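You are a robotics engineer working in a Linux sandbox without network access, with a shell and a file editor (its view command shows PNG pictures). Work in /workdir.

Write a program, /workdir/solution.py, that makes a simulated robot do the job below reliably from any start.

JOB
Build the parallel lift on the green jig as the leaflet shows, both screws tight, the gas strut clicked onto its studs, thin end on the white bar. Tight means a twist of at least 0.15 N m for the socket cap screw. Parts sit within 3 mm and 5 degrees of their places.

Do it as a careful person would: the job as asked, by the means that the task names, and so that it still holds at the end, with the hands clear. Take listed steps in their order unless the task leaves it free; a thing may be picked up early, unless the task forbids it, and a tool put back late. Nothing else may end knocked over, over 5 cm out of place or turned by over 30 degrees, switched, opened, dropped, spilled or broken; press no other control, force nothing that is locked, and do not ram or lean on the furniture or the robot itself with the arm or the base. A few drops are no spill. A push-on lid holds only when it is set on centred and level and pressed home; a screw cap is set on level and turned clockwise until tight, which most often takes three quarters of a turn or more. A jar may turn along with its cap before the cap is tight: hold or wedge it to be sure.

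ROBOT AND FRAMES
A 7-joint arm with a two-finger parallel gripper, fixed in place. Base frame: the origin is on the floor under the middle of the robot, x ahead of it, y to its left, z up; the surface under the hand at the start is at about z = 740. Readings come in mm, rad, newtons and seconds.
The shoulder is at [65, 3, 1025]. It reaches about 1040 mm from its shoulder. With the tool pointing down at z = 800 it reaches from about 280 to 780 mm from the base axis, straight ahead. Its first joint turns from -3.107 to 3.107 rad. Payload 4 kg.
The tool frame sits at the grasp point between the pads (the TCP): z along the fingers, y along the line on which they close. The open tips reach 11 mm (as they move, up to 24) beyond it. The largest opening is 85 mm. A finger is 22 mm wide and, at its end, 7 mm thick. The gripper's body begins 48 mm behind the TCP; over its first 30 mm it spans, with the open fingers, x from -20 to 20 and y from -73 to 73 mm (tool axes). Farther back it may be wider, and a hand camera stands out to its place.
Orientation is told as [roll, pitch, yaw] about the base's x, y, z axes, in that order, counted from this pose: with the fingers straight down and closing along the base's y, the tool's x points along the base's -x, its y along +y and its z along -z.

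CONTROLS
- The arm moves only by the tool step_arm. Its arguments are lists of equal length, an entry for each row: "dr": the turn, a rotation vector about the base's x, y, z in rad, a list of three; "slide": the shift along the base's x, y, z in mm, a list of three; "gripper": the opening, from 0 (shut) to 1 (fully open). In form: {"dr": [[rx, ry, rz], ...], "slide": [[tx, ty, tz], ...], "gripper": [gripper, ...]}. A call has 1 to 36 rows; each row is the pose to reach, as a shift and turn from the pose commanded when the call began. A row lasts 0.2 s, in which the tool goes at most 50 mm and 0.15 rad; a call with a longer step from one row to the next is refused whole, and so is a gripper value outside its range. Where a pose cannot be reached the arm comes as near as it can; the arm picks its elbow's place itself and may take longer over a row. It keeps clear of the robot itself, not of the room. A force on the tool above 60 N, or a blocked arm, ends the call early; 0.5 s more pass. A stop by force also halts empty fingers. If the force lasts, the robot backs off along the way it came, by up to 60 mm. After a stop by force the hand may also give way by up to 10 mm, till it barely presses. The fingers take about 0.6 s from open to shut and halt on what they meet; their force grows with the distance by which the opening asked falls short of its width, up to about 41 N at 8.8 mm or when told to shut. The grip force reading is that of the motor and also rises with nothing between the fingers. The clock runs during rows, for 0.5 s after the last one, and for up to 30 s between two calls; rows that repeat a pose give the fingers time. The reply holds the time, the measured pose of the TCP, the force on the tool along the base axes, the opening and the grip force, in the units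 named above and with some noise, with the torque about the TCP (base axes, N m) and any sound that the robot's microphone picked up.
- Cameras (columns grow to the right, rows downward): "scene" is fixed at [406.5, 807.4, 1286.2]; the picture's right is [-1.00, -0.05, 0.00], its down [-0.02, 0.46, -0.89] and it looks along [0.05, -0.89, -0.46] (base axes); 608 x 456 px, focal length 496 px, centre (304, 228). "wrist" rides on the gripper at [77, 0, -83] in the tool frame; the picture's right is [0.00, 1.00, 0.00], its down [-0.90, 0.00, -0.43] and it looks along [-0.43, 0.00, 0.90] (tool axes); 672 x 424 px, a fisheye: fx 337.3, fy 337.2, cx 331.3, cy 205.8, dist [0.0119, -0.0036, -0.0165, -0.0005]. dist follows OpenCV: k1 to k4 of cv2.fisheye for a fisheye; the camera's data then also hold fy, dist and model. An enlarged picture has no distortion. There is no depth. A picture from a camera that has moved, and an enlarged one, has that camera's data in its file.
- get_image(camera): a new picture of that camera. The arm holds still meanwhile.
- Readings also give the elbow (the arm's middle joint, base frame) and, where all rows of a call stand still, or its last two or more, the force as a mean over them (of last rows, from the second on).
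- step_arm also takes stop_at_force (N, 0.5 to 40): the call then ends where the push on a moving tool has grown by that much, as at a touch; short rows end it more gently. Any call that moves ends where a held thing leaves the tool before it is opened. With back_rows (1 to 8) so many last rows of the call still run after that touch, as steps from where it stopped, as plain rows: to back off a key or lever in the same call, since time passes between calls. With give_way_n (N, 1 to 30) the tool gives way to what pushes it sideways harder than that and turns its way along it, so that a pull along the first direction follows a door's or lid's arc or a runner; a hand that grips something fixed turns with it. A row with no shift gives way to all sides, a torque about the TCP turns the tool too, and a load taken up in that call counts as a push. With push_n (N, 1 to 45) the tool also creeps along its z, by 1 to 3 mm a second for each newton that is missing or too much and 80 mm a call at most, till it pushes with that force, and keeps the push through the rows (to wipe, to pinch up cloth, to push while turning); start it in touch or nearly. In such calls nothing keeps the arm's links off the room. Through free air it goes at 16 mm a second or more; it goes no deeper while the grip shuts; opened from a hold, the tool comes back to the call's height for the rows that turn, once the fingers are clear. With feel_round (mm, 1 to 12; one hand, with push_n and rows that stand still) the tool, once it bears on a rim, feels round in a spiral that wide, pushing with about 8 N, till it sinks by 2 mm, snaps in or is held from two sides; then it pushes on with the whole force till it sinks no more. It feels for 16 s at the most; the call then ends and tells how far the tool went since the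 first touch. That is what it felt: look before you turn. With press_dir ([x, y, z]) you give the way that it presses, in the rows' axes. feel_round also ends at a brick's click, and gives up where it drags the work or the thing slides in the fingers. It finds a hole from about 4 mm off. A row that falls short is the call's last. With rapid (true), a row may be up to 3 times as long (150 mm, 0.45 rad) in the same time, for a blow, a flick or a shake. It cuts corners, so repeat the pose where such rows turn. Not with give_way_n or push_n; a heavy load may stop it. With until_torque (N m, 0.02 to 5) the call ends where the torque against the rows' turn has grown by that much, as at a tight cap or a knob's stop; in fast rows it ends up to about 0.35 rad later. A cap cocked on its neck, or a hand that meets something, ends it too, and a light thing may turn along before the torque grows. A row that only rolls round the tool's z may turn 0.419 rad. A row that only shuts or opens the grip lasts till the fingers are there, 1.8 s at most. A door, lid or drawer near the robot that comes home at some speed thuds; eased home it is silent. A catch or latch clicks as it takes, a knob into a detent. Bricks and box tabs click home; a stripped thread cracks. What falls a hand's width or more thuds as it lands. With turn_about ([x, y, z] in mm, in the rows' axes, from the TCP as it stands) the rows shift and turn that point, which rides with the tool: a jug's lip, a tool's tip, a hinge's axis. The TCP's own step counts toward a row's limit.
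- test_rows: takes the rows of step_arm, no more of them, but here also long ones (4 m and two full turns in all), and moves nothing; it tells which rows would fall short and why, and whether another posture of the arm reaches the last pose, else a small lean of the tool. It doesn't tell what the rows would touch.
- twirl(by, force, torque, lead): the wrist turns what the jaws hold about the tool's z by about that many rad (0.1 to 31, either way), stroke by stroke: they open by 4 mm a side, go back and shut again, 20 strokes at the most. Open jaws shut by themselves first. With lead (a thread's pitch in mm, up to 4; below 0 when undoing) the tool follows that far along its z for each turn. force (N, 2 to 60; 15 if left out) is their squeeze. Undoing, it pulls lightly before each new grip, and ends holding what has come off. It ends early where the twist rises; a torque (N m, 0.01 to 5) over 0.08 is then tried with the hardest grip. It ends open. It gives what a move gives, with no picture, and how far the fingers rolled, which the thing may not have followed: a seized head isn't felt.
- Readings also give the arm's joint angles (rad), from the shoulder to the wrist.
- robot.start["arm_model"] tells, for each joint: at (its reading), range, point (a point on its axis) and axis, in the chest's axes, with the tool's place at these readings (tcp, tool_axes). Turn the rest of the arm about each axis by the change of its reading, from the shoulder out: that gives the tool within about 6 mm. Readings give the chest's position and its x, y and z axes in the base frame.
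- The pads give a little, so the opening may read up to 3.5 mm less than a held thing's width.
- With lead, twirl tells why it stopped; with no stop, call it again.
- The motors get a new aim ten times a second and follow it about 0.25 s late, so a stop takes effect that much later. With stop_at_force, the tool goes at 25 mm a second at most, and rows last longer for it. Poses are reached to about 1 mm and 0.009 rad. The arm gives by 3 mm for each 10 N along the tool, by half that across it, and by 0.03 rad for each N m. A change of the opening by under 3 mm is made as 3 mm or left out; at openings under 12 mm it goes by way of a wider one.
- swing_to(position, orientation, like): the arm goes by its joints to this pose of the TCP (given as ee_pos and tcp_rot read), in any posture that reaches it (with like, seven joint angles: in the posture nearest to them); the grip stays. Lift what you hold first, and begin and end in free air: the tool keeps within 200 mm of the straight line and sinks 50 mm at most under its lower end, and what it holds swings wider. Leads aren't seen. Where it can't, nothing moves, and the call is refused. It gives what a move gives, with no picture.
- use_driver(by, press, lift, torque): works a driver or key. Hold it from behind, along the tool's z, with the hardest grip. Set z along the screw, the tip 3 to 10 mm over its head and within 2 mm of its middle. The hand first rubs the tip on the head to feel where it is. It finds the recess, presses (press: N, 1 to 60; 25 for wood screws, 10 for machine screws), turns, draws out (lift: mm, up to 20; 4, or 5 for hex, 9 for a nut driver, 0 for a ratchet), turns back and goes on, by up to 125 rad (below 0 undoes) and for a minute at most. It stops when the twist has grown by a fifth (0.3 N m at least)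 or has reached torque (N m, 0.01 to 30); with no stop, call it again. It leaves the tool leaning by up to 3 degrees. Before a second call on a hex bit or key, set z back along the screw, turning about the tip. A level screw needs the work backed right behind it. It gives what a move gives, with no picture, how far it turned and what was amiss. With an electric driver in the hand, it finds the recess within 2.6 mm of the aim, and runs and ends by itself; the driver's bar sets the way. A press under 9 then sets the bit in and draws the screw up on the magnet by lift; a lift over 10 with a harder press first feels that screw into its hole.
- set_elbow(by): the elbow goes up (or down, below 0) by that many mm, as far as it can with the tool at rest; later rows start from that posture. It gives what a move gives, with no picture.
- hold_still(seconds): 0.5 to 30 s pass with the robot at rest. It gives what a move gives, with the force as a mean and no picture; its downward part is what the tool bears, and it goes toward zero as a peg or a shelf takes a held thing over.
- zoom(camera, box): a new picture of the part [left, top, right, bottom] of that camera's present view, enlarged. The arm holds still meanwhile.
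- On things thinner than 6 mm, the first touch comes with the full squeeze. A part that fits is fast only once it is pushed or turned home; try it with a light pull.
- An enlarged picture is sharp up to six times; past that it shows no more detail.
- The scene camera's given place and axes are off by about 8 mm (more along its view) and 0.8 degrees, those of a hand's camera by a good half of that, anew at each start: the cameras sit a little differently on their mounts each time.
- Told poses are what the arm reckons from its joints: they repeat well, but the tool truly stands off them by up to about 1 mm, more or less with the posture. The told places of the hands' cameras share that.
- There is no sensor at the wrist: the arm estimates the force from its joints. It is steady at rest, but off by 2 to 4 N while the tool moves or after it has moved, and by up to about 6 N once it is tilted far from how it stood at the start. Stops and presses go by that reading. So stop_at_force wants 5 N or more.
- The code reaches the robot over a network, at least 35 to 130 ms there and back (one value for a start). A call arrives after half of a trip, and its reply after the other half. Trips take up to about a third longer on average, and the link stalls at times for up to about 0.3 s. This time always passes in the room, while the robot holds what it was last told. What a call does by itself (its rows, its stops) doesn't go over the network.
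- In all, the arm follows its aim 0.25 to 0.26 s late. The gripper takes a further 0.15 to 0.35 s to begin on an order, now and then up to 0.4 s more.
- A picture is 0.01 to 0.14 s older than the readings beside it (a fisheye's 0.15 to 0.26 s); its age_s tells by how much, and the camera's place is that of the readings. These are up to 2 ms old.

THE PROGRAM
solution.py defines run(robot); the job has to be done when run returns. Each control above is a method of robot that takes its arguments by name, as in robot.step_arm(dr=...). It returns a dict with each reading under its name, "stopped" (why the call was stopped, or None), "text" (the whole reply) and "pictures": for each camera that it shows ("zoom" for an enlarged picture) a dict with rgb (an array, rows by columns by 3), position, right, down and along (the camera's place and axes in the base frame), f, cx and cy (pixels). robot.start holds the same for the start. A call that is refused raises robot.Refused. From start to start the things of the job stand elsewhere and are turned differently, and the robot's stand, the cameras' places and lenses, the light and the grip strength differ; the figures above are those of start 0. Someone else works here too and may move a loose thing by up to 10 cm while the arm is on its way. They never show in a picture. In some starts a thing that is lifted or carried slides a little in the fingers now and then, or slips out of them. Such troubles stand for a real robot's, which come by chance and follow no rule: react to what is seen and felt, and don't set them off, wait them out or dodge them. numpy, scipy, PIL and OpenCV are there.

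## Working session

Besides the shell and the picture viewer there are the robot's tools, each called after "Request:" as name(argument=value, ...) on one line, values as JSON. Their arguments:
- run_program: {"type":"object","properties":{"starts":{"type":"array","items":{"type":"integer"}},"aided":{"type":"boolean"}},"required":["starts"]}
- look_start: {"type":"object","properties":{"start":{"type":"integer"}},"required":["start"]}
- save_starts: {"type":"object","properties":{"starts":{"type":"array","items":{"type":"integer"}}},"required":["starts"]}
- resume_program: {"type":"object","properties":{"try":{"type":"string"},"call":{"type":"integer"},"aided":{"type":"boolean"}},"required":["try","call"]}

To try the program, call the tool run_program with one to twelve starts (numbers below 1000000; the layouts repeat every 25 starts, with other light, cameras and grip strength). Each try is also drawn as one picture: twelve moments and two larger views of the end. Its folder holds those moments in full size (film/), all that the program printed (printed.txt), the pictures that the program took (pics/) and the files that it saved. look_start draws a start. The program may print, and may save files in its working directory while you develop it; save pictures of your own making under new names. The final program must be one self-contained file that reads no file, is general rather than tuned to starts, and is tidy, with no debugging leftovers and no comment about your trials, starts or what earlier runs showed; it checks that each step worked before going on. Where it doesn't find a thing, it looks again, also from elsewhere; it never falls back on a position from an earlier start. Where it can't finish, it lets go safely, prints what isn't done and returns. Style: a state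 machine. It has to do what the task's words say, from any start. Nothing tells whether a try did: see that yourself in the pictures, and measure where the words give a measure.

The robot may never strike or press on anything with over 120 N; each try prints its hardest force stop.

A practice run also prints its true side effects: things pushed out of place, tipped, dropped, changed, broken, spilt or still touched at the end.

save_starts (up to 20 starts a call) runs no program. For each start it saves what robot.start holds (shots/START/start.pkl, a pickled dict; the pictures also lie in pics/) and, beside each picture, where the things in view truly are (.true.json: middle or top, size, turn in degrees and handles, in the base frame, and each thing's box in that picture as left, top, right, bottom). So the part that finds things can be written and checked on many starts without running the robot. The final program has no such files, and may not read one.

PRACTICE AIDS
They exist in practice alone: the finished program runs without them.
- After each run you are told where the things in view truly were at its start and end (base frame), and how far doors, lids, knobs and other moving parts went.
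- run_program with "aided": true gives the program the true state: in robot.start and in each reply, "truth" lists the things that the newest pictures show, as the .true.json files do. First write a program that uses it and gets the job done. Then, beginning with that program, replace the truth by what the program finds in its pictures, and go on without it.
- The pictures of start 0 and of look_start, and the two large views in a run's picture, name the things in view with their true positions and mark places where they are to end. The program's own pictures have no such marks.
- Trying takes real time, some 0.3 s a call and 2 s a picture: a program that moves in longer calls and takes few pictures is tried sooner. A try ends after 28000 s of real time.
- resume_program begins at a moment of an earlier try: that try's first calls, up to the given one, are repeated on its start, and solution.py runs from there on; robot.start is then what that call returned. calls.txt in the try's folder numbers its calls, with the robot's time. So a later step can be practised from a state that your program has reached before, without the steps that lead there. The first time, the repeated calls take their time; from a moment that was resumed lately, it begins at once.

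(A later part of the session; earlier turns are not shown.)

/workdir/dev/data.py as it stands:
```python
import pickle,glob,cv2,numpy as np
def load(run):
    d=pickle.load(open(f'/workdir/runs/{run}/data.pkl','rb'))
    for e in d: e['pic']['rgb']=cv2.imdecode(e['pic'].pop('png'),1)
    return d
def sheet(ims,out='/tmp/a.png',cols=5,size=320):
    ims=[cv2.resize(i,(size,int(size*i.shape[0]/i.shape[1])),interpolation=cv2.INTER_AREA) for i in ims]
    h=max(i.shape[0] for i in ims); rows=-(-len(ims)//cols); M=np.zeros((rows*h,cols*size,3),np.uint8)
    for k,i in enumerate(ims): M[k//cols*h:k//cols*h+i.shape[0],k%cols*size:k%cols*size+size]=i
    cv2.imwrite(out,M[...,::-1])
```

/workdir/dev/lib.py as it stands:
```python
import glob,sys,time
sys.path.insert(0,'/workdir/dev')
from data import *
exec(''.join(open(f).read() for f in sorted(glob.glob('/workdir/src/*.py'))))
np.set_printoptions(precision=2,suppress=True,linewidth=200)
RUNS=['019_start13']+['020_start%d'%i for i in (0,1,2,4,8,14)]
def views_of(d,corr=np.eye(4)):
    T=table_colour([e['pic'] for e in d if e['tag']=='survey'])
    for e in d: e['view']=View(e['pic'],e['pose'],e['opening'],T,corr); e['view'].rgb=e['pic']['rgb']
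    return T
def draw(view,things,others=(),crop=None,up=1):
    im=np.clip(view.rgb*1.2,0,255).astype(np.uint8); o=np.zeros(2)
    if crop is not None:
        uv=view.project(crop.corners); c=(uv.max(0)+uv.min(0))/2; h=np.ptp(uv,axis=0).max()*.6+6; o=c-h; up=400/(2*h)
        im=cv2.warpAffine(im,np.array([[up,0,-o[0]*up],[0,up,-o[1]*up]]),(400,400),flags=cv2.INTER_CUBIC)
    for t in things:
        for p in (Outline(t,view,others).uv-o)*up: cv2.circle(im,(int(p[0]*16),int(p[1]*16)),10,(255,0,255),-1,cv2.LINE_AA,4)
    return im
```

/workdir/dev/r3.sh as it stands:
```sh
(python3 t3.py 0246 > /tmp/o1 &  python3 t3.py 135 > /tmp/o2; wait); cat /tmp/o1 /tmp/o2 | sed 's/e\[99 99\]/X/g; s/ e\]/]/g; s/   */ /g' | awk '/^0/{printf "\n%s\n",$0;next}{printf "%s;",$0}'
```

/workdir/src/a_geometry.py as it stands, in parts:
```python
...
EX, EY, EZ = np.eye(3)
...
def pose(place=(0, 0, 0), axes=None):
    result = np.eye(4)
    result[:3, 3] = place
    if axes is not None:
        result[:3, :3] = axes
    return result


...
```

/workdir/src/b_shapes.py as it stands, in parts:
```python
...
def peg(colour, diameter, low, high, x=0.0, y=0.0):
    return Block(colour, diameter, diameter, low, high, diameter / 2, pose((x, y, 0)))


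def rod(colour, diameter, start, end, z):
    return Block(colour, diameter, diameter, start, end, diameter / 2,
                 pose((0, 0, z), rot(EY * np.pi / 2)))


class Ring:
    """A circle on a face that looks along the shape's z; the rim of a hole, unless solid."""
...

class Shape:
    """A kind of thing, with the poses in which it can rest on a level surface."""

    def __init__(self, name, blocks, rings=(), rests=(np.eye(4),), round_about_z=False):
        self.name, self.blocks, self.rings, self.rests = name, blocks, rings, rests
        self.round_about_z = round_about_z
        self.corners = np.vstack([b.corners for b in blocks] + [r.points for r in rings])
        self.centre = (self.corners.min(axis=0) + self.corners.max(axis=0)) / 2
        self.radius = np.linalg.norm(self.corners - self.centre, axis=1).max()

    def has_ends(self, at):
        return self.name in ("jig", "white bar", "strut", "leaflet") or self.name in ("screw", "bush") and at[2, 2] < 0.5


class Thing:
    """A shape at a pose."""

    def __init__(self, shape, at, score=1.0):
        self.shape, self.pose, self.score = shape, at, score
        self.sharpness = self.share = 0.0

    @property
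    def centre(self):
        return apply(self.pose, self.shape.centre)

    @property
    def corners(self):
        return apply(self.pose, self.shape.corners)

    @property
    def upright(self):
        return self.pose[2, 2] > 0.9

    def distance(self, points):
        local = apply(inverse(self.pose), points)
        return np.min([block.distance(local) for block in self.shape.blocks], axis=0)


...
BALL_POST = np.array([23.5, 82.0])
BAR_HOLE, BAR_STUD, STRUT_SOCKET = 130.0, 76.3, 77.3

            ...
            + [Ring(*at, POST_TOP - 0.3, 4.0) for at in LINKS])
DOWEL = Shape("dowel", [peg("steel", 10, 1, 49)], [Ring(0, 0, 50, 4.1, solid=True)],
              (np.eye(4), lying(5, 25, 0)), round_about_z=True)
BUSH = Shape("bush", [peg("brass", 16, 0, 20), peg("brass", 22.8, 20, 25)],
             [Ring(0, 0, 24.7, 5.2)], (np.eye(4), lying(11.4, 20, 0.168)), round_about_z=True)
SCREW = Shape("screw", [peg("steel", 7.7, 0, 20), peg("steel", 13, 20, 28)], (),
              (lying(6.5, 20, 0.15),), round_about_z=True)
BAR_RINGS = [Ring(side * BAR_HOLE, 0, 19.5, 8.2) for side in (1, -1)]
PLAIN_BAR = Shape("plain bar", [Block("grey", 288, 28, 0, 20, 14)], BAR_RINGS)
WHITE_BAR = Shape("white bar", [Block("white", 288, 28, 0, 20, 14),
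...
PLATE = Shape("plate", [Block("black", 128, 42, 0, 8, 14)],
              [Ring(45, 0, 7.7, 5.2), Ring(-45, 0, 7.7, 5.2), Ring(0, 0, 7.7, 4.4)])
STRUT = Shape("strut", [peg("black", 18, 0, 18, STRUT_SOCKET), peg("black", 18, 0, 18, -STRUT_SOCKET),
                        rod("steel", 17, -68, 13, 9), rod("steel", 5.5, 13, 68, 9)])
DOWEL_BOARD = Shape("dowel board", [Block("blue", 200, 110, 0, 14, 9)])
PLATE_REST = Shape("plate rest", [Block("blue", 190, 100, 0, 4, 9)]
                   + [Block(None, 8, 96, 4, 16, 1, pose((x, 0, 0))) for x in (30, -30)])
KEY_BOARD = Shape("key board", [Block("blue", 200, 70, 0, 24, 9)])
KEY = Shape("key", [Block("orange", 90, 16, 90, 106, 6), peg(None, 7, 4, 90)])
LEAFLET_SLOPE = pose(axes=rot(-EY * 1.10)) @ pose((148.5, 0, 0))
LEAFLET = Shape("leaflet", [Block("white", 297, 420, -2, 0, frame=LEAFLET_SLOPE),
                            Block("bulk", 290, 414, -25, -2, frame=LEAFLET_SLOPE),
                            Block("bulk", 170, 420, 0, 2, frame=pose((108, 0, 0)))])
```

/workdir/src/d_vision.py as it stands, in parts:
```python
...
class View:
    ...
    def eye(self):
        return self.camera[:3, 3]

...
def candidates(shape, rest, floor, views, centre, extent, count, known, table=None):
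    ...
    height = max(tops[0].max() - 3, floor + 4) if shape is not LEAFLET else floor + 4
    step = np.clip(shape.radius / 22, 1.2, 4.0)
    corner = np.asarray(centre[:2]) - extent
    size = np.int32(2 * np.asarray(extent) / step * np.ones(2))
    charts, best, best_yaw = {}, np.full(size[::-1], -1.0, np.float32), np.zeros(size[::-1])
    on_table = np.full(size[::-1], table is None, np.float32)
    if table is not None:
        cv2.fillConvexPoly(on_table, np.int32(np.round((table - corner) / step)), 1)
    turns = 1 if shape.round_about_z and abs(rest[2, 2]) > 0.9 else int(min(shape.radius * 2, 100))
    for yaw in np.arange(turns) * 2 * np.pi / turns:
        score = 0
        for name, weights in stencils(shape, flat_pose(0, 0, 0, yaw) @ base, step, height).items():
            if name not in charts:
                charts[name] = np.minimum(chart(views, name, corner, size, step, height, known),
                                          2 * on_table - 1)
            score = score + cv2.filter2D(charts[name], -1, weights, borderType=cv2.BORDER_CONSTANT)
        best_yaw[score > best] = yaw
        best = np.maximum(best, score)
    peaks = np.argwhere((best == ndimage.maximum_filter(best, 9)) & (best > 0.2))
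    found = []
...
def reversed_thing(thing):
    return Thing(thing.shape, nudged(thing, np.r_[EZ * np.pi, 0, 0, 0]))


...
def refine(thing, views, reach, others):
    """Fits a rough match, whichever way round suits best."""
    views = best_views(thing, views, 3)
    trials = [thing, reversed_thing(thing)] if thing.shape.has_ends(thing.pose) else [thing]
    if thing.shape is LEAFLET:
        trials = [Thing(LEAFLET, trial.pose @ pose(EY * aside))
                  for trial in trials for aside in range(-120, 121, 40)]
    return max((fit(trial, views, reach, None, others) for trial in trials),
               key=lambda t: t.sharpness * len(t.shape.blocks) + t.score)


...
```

View /tmp/a.png

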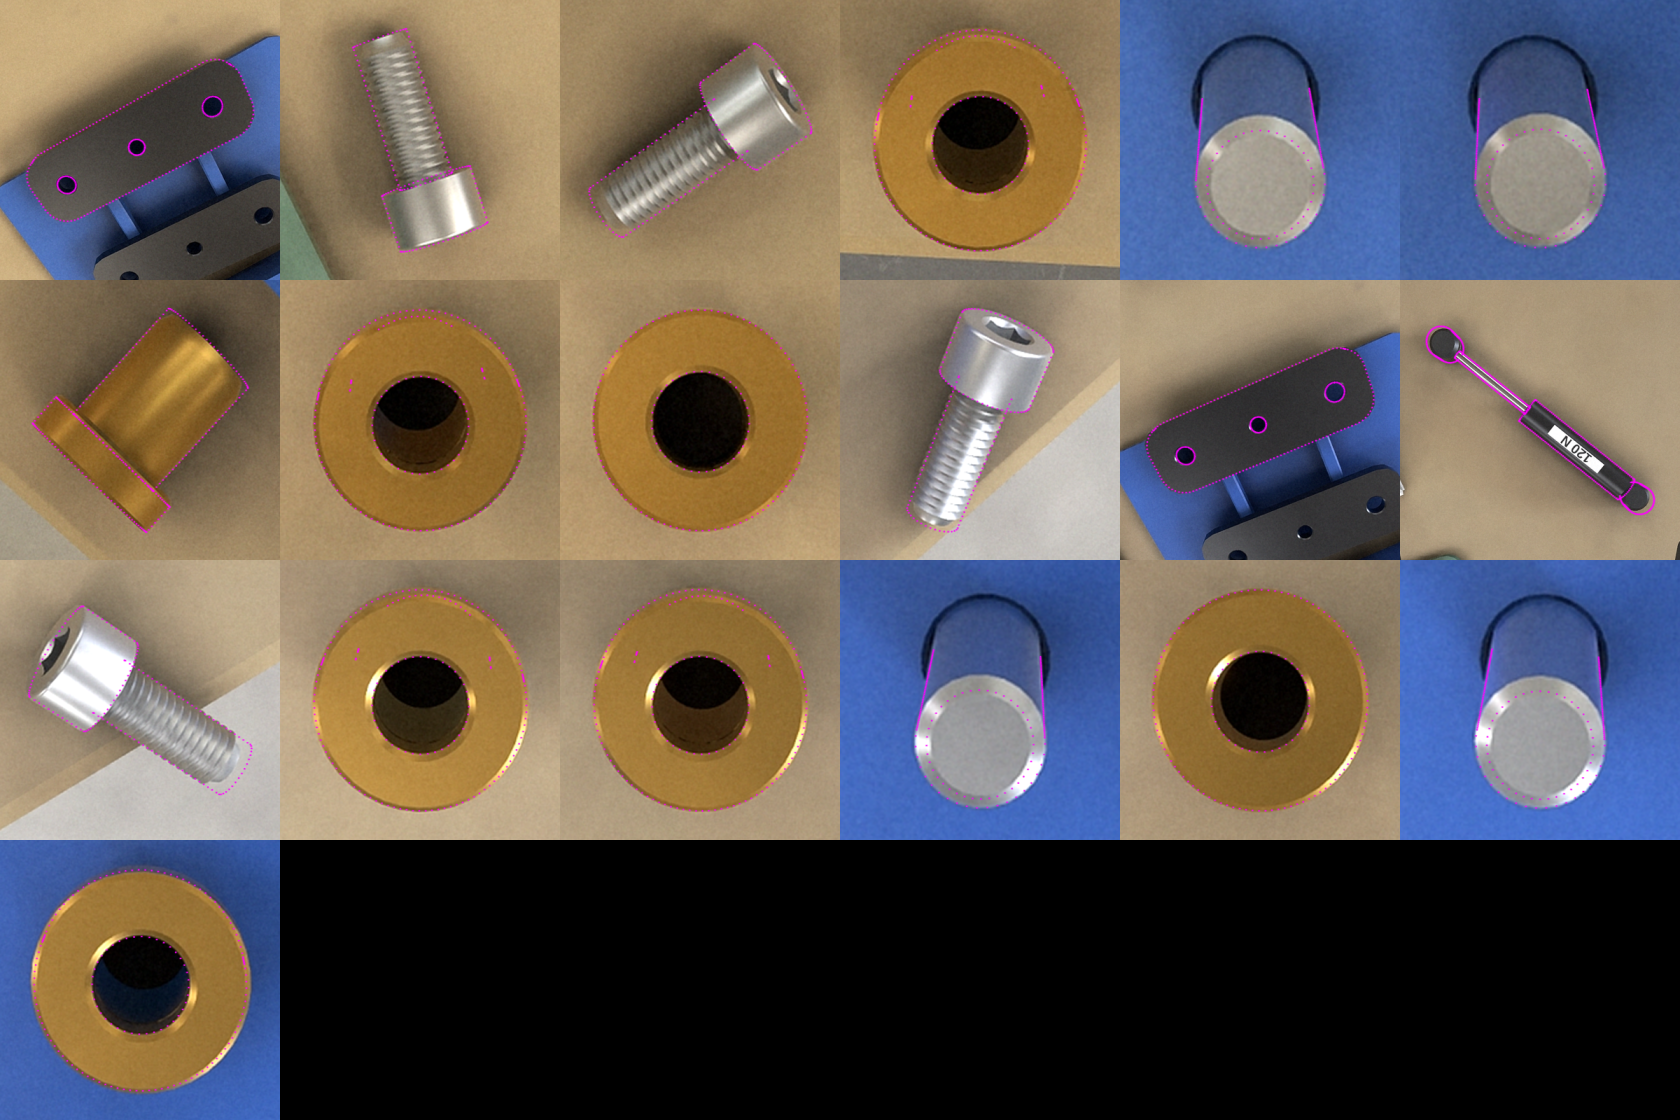

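```bash
cd /workdir; python3 - <<'E'
s=open('src/b_shapes.py').read()
s=s.replace('''DOWEL = Shape("dowel", [peg("steel", 10, 1, 49)], [Ring(0, 0, 50, 4.1, solid=True)],
''','''DOWEL = Shape("dowel", [peg("steel", 10, 1, 49)],
              [Ring(0, 0, 50, 3.9, solid=True), Ring(0, 0, 49, 5, solid=True)],
''').replace('[peg("steel", 7.7, 0, 20), peg("steel", 13, 20, 28)]','[peg("steel", 7.6, 0.5, 20), peg("steel", 12.9, 20, 27.7)]')
open('src/b_shapes.py','w').write(s)
E
cd dev; cat > t7.py <<'E'
from lib import *
C=pickle.load(open('cal.pkl','rb')); SH={s.name:s for s in globals().values() if isinstance(s,Shape)}
V=[];ims=[]
for r in RUNS:
    d=load(r); views_of(d,C[r][0]); W=dict(pickle.load(open(f'world_{r}.pkl','rb')))
    V+=[(e['view'],W['strut']) for e in d if 'about' in e and 'strut' in e['about']['name']]
    if r==RUNS[0]:
        print([t for e in d for t in e['truth'] if 'leaflet' in t['name']][:2], Thing(LEAFLET,W['leaflet']).centre)
        ims=[draw(e['view'],[Thing(LEAFLET,W['leaflet'])]) for e in d[5:8]+d[9:10]]
for S,D,lo,hi,td in ((77.3,18,0,18,17),(76.5,18,0,18,17),(75.5,18,0,18,17),(77.3,18,2,15,17),(77.3,17,2,15,17),(76.5,17.5,2,15,17),(76.5,17.5,2,15,16),(76.5,17.5,2,15,18),(76.5,17.5,4,13,17)):
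    sh=Shape("strut", [peg("black", D, lo, hi, S), peg("black", D, lo, hi, -S), rod("steel", td, -68, 12.5, 9), rod("steel", 5.5, 13, 68, 9)])
    print(S,D,lo,hi,td,np.array([fit(Thing(sh,p),[v],4).sharpness for v,p in V]).mean().round(3))
for v,p in V[1:3]:
    t=fit(Thing(STRUT,p),[v],4)
    for x in(-77,77): ims.append(draw(v,[t],crop=Thing(BUSH,t.pose@pose((x,0,-3)))))
sheet(ims,cols=4,size=360)
E
python3 t7.py
```

```text
[{'name': 'lift leaflet', 'centre': [775.0, 104.0, 873.0], 'size': [420.0, 193.0, 265.0], 'yaw': -102.0, 'tilt': 0, 'foot_top_z': [740.0, 1005.0]}, {'name': 'lift leaflet', 'centre': [775.0, 104.0, 873.0], 'size': [420.0, 193.0, 265.0], 'yaw': -102.0, 'tilt': 0, 'foot_top_z': [740.0, 1005.0]}] [835.95 -56.05 868.23]
77.3 18 0 18 17 0.351
76.5 18 0 18 17 0.359
75.5 18 0 18 17 0.363
77.3 18 2 15 17 0.381
77.3 17 2 15 17 0.375
76.5 17.5 2 15 17 0.395
76.5 17.5 2 15 16 0.412
76.5 17.5 2 15 18 0.364
76.5 17.5 4 13 17 0.377
```

View /tmp/a.png

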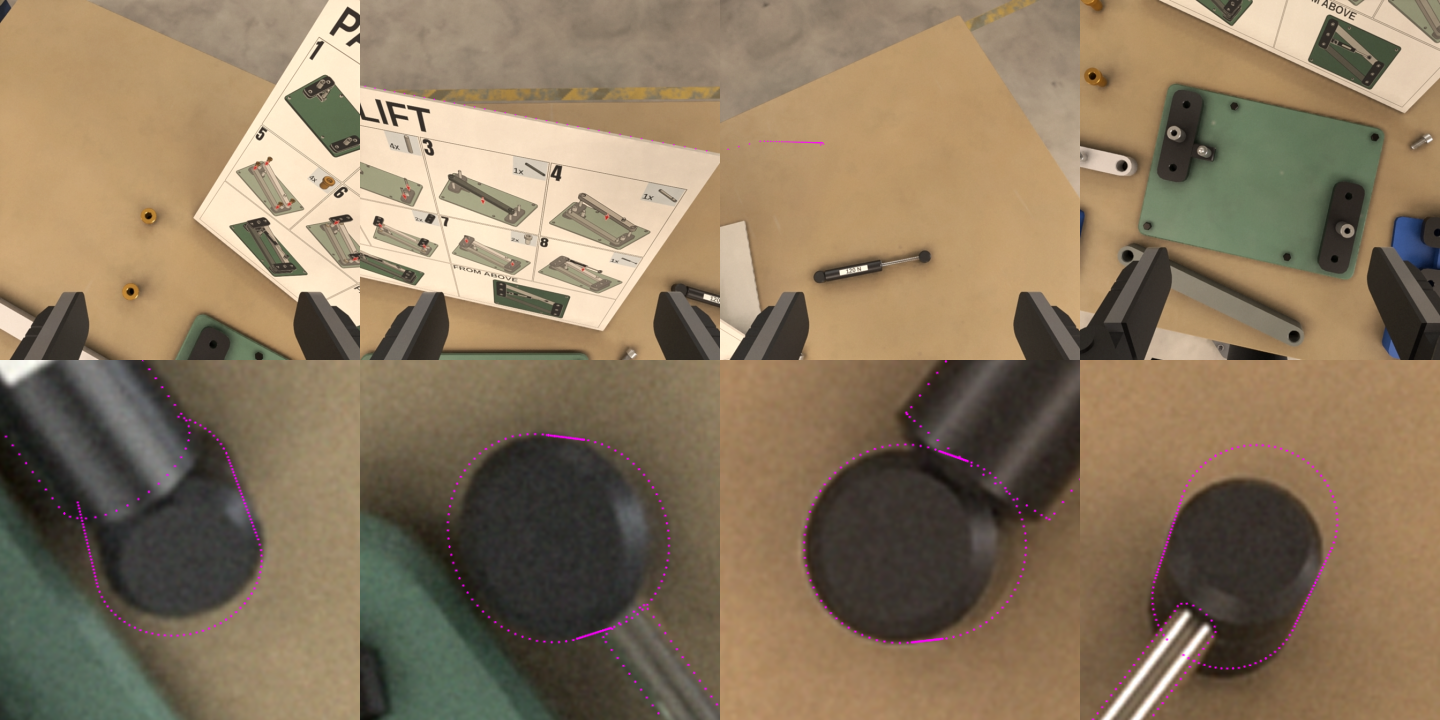

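```bash
cd /workdir; python3 - <<'E'
s=open('src/b_shapes.py').read()
a=s.index('class Shape:'); b=s.index('class Thing:')
s=s[:a]+'''class Shape:
    """A kind of thing, with the poses in which it can rest on a level surface.

    Its yaw has to be sought only within plus or minus spin.
    """

    def __init__(self, name, blocks, rings=(), rests=(np.eye(4),), spin=np.pi, round_about_z=False):
        self.name, self.blocks, self.rings, self.rests = name, blocks, rings, rests
        self.spin, self.round_about_z = spin, round_about_z
        self.corners = np.vstack([b.corners for b in blocks] + [r.points for r in rings])
        self.centre = (self.corners.min(axis=0) + self.corners.max(axis=0)) / 2
        self.radius = np.linalg.norm(self.corners - self.centre, axis=1).max()

    def yaws(self, rest):
        if self.round_about_z and abs(rest[2, 2]) > 0.9:
            return np.zeros(1)
        count = int(min(2 * self.radius, 100) * self.spin / np.pi)
        return np.linspace(-self.spin, self.spin, count, endpoint=False)


'''+s[b:]
s=s.replace('20, 14)], BAR_RINGS)','20, 14)], BAR_RINGS, spin=np.pi / 2)')
s=s.replace('Ring(0, 0, 7.7, 4.4)])','Ring(0, 0, 7.7, 4.4)],\n              spin=np.pi / 2)')
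s=s.replace('0, 14, 9)])','0, 14, 9)], spin=np.pi / 2)').replace('for x in (30, -30)])','for x in (30, -30)],\n                   spin=np.pi / 2)').replace('0, 24, 9)])','0, 24, 9)], spin=np.pi / 2)').replace('peg(None, 7, 4, 90)])','peg(None, 7, 4, 90)], spin=np.pi / 2)').replace('frame=pose((108, 0, 0)))])','frame=pose((108, 0, 0)))],\n                spin=0.8)')
a=s.index('STRUT = '); b=s.index('DOWEL_BOARD =')
s=s[:a]+'''STRUT = Shape("strut", [peg("black", 17.6, 0.5, 15.3, side * STRUT_SOCKET) for side in (1, -1)]
              + [rod("steel", 16, -68, 12.5, 8.5), rod("steel", 5.5, 12.5, 68, 8.5)])
'''+s[b:]
s=s.replace("130.0, 76.3, 77.3","130.0, 76.3, 77.0")
open('src/b_shapes.py','w').write(s)
s=open('src/d_vision.py').read()
a=s.index("    turns = 1 if shape.round"); b=s.index("        score = 0\n")
s=s[:a]+"    for yaw in shape.yaws(rest):\n"+s[b:]
s=s.replace("    trials = [thing, reversed_thing(thing)] if thing.shape.has_ends(thing.pose) else [thing]\n","""    trials = [thing]
    if thing.shape.spin == np.pi and len(thing.shape.yaws(thing.pose)) > 1:
        trials.append(reversed_thing(thing))
""")
s=s.replace('''        trials = [Thing(LEAFLET, trial.pose @ pose(EY * aside))
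                  for trial in trials for aside in range(-120, 121, 40)]''','''        trials = [Thing(LEAFLET, thing.pose @ pose(EY * aside)) for aside in range(-120, 121, 40)]''')
open('src/d_vision.py','w').write(s)
E
cd dev; bash r3.sh | grep -o 'leaflet[^;]*;\|strut[^;]*;\|dowel \[[^;]*;\|^0.*' | tr '\n' ' '; python3 t6.py | grep -o '\(str\|dow\|scr\) [^)]*)' | tr '\n' ' '
```

```text
019_start13 leaflet [31 76 33 e[-2 0]] [27 48 27 X]; strut [60 77 46]; dowel [82 77 64] [80 67 59] [79 59 55] [78 49 50] [55 35 32 X]; 020_start1 leaflet [40 96 58 e[-2 0]]; strut [59 80 49 e[-1 -2]] [34 31 18 X]; dowel [79 58 59] [81 51 56] [77 50 52] [72 47 49] [40 47 34 X]; 020_start4 leaflet [41 90 52]; strut [59 76 51] [36 30 21 X]; dowel [74 56 56] [75 48 54] [71 43 52] [67 43 48] [51 45 32 X]; 020_start14 leaflet [38 89 55 e[-2 2]] [29 36 21 X]; strut [61 74 46 e[-1 2]] [31 38 25 X]; dowel [73 72 60] [70 72 59] [68 67 54] [67 64 56] [50 63 37 X]; 020_start0 leaflet [39 92 50 e[-2 -2]] [31 32 20 e[-67 39]]; strut [61 68 42]; dowel [79 73 59] [79 65 56] [76 61 52] [74 55 49] [71 53 34 X]; 020_start2 leaflet [38 93 58]; strut [62 77 49] [37 42 25 X]; dowel [78 50 57] [73 55 55] [79 49 55] [79 43 52] [65 40 31 X]; 020_start8 leaflet [41 96 63 e[-2 -1]]; strut [58 83 53] [30 33 19 X]; dowel [78 56 55] [74 55 48] [70 53 46 e[ 2 -1]] [75 42 48 e[ 2 -1]] [36 49 36 X]; str 76 40 (-0.3 -0.8|-0.2) scr 73 23 (-0.1 0.3|-0.8) dow 50 45 (0.3 -0.3|0.6) dow 52 45 (0.1 -0.4|0.1) scr 75 21 (-1.2 1.1|-2.0) scr 78 20 (-0.1 0.2|-2.2) str 70 37 (0.9 -0.3|1.3) dow 63 47 (0.9 0.5|0.5) dow 56 45 (-0.5 0.8|0.1) str 85 44 (-1.2 -1.2|-1.8) scr 78 29 (-0.2 -0.3|-0.0) scr 78 28 (-0.6 -0.4|0.2) dow 61 47 (0.7 0.1|0.0) dow 62 47 (0.2 -0.2|0.0) scr 75 26 (-0.2 0.1|0.7) str 87 45 (0.3 -0.9|0.2) scr 77 26 (-0.4 0.2|-0.1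) dow 59 50 (0.2 -0.8|-0.3) dow 54 47 (0.5 -1.0|0.1) scr 74 25 (0.6 -0.8|-2.2) scr 76 27 (0.9 -0.7|-0.0) dow 60 49 (1.1 -0.8|0.1) dow 60 48 (1.0 -0.5|-0.3) scr 74 28 (-0.1 0.4|0.1) str 70 35 (-2.7 1.1|-2.2) scr 74 27 (-0.7 0.5|-0.7) dow 62 48 (0.6 -0.9|1.0) dow 59 45 (0.9 -0.4|0.9) scr 78 32 (0.7 0.0|-0.5) str 84 39 (-1.9 2.8|-3.8) scr 54 23 (2.3 -0.5|-2.1) dow 66 54 (0.9 0.5|0.9) dow 60 49 (0.5 0.1|0.6) 
```

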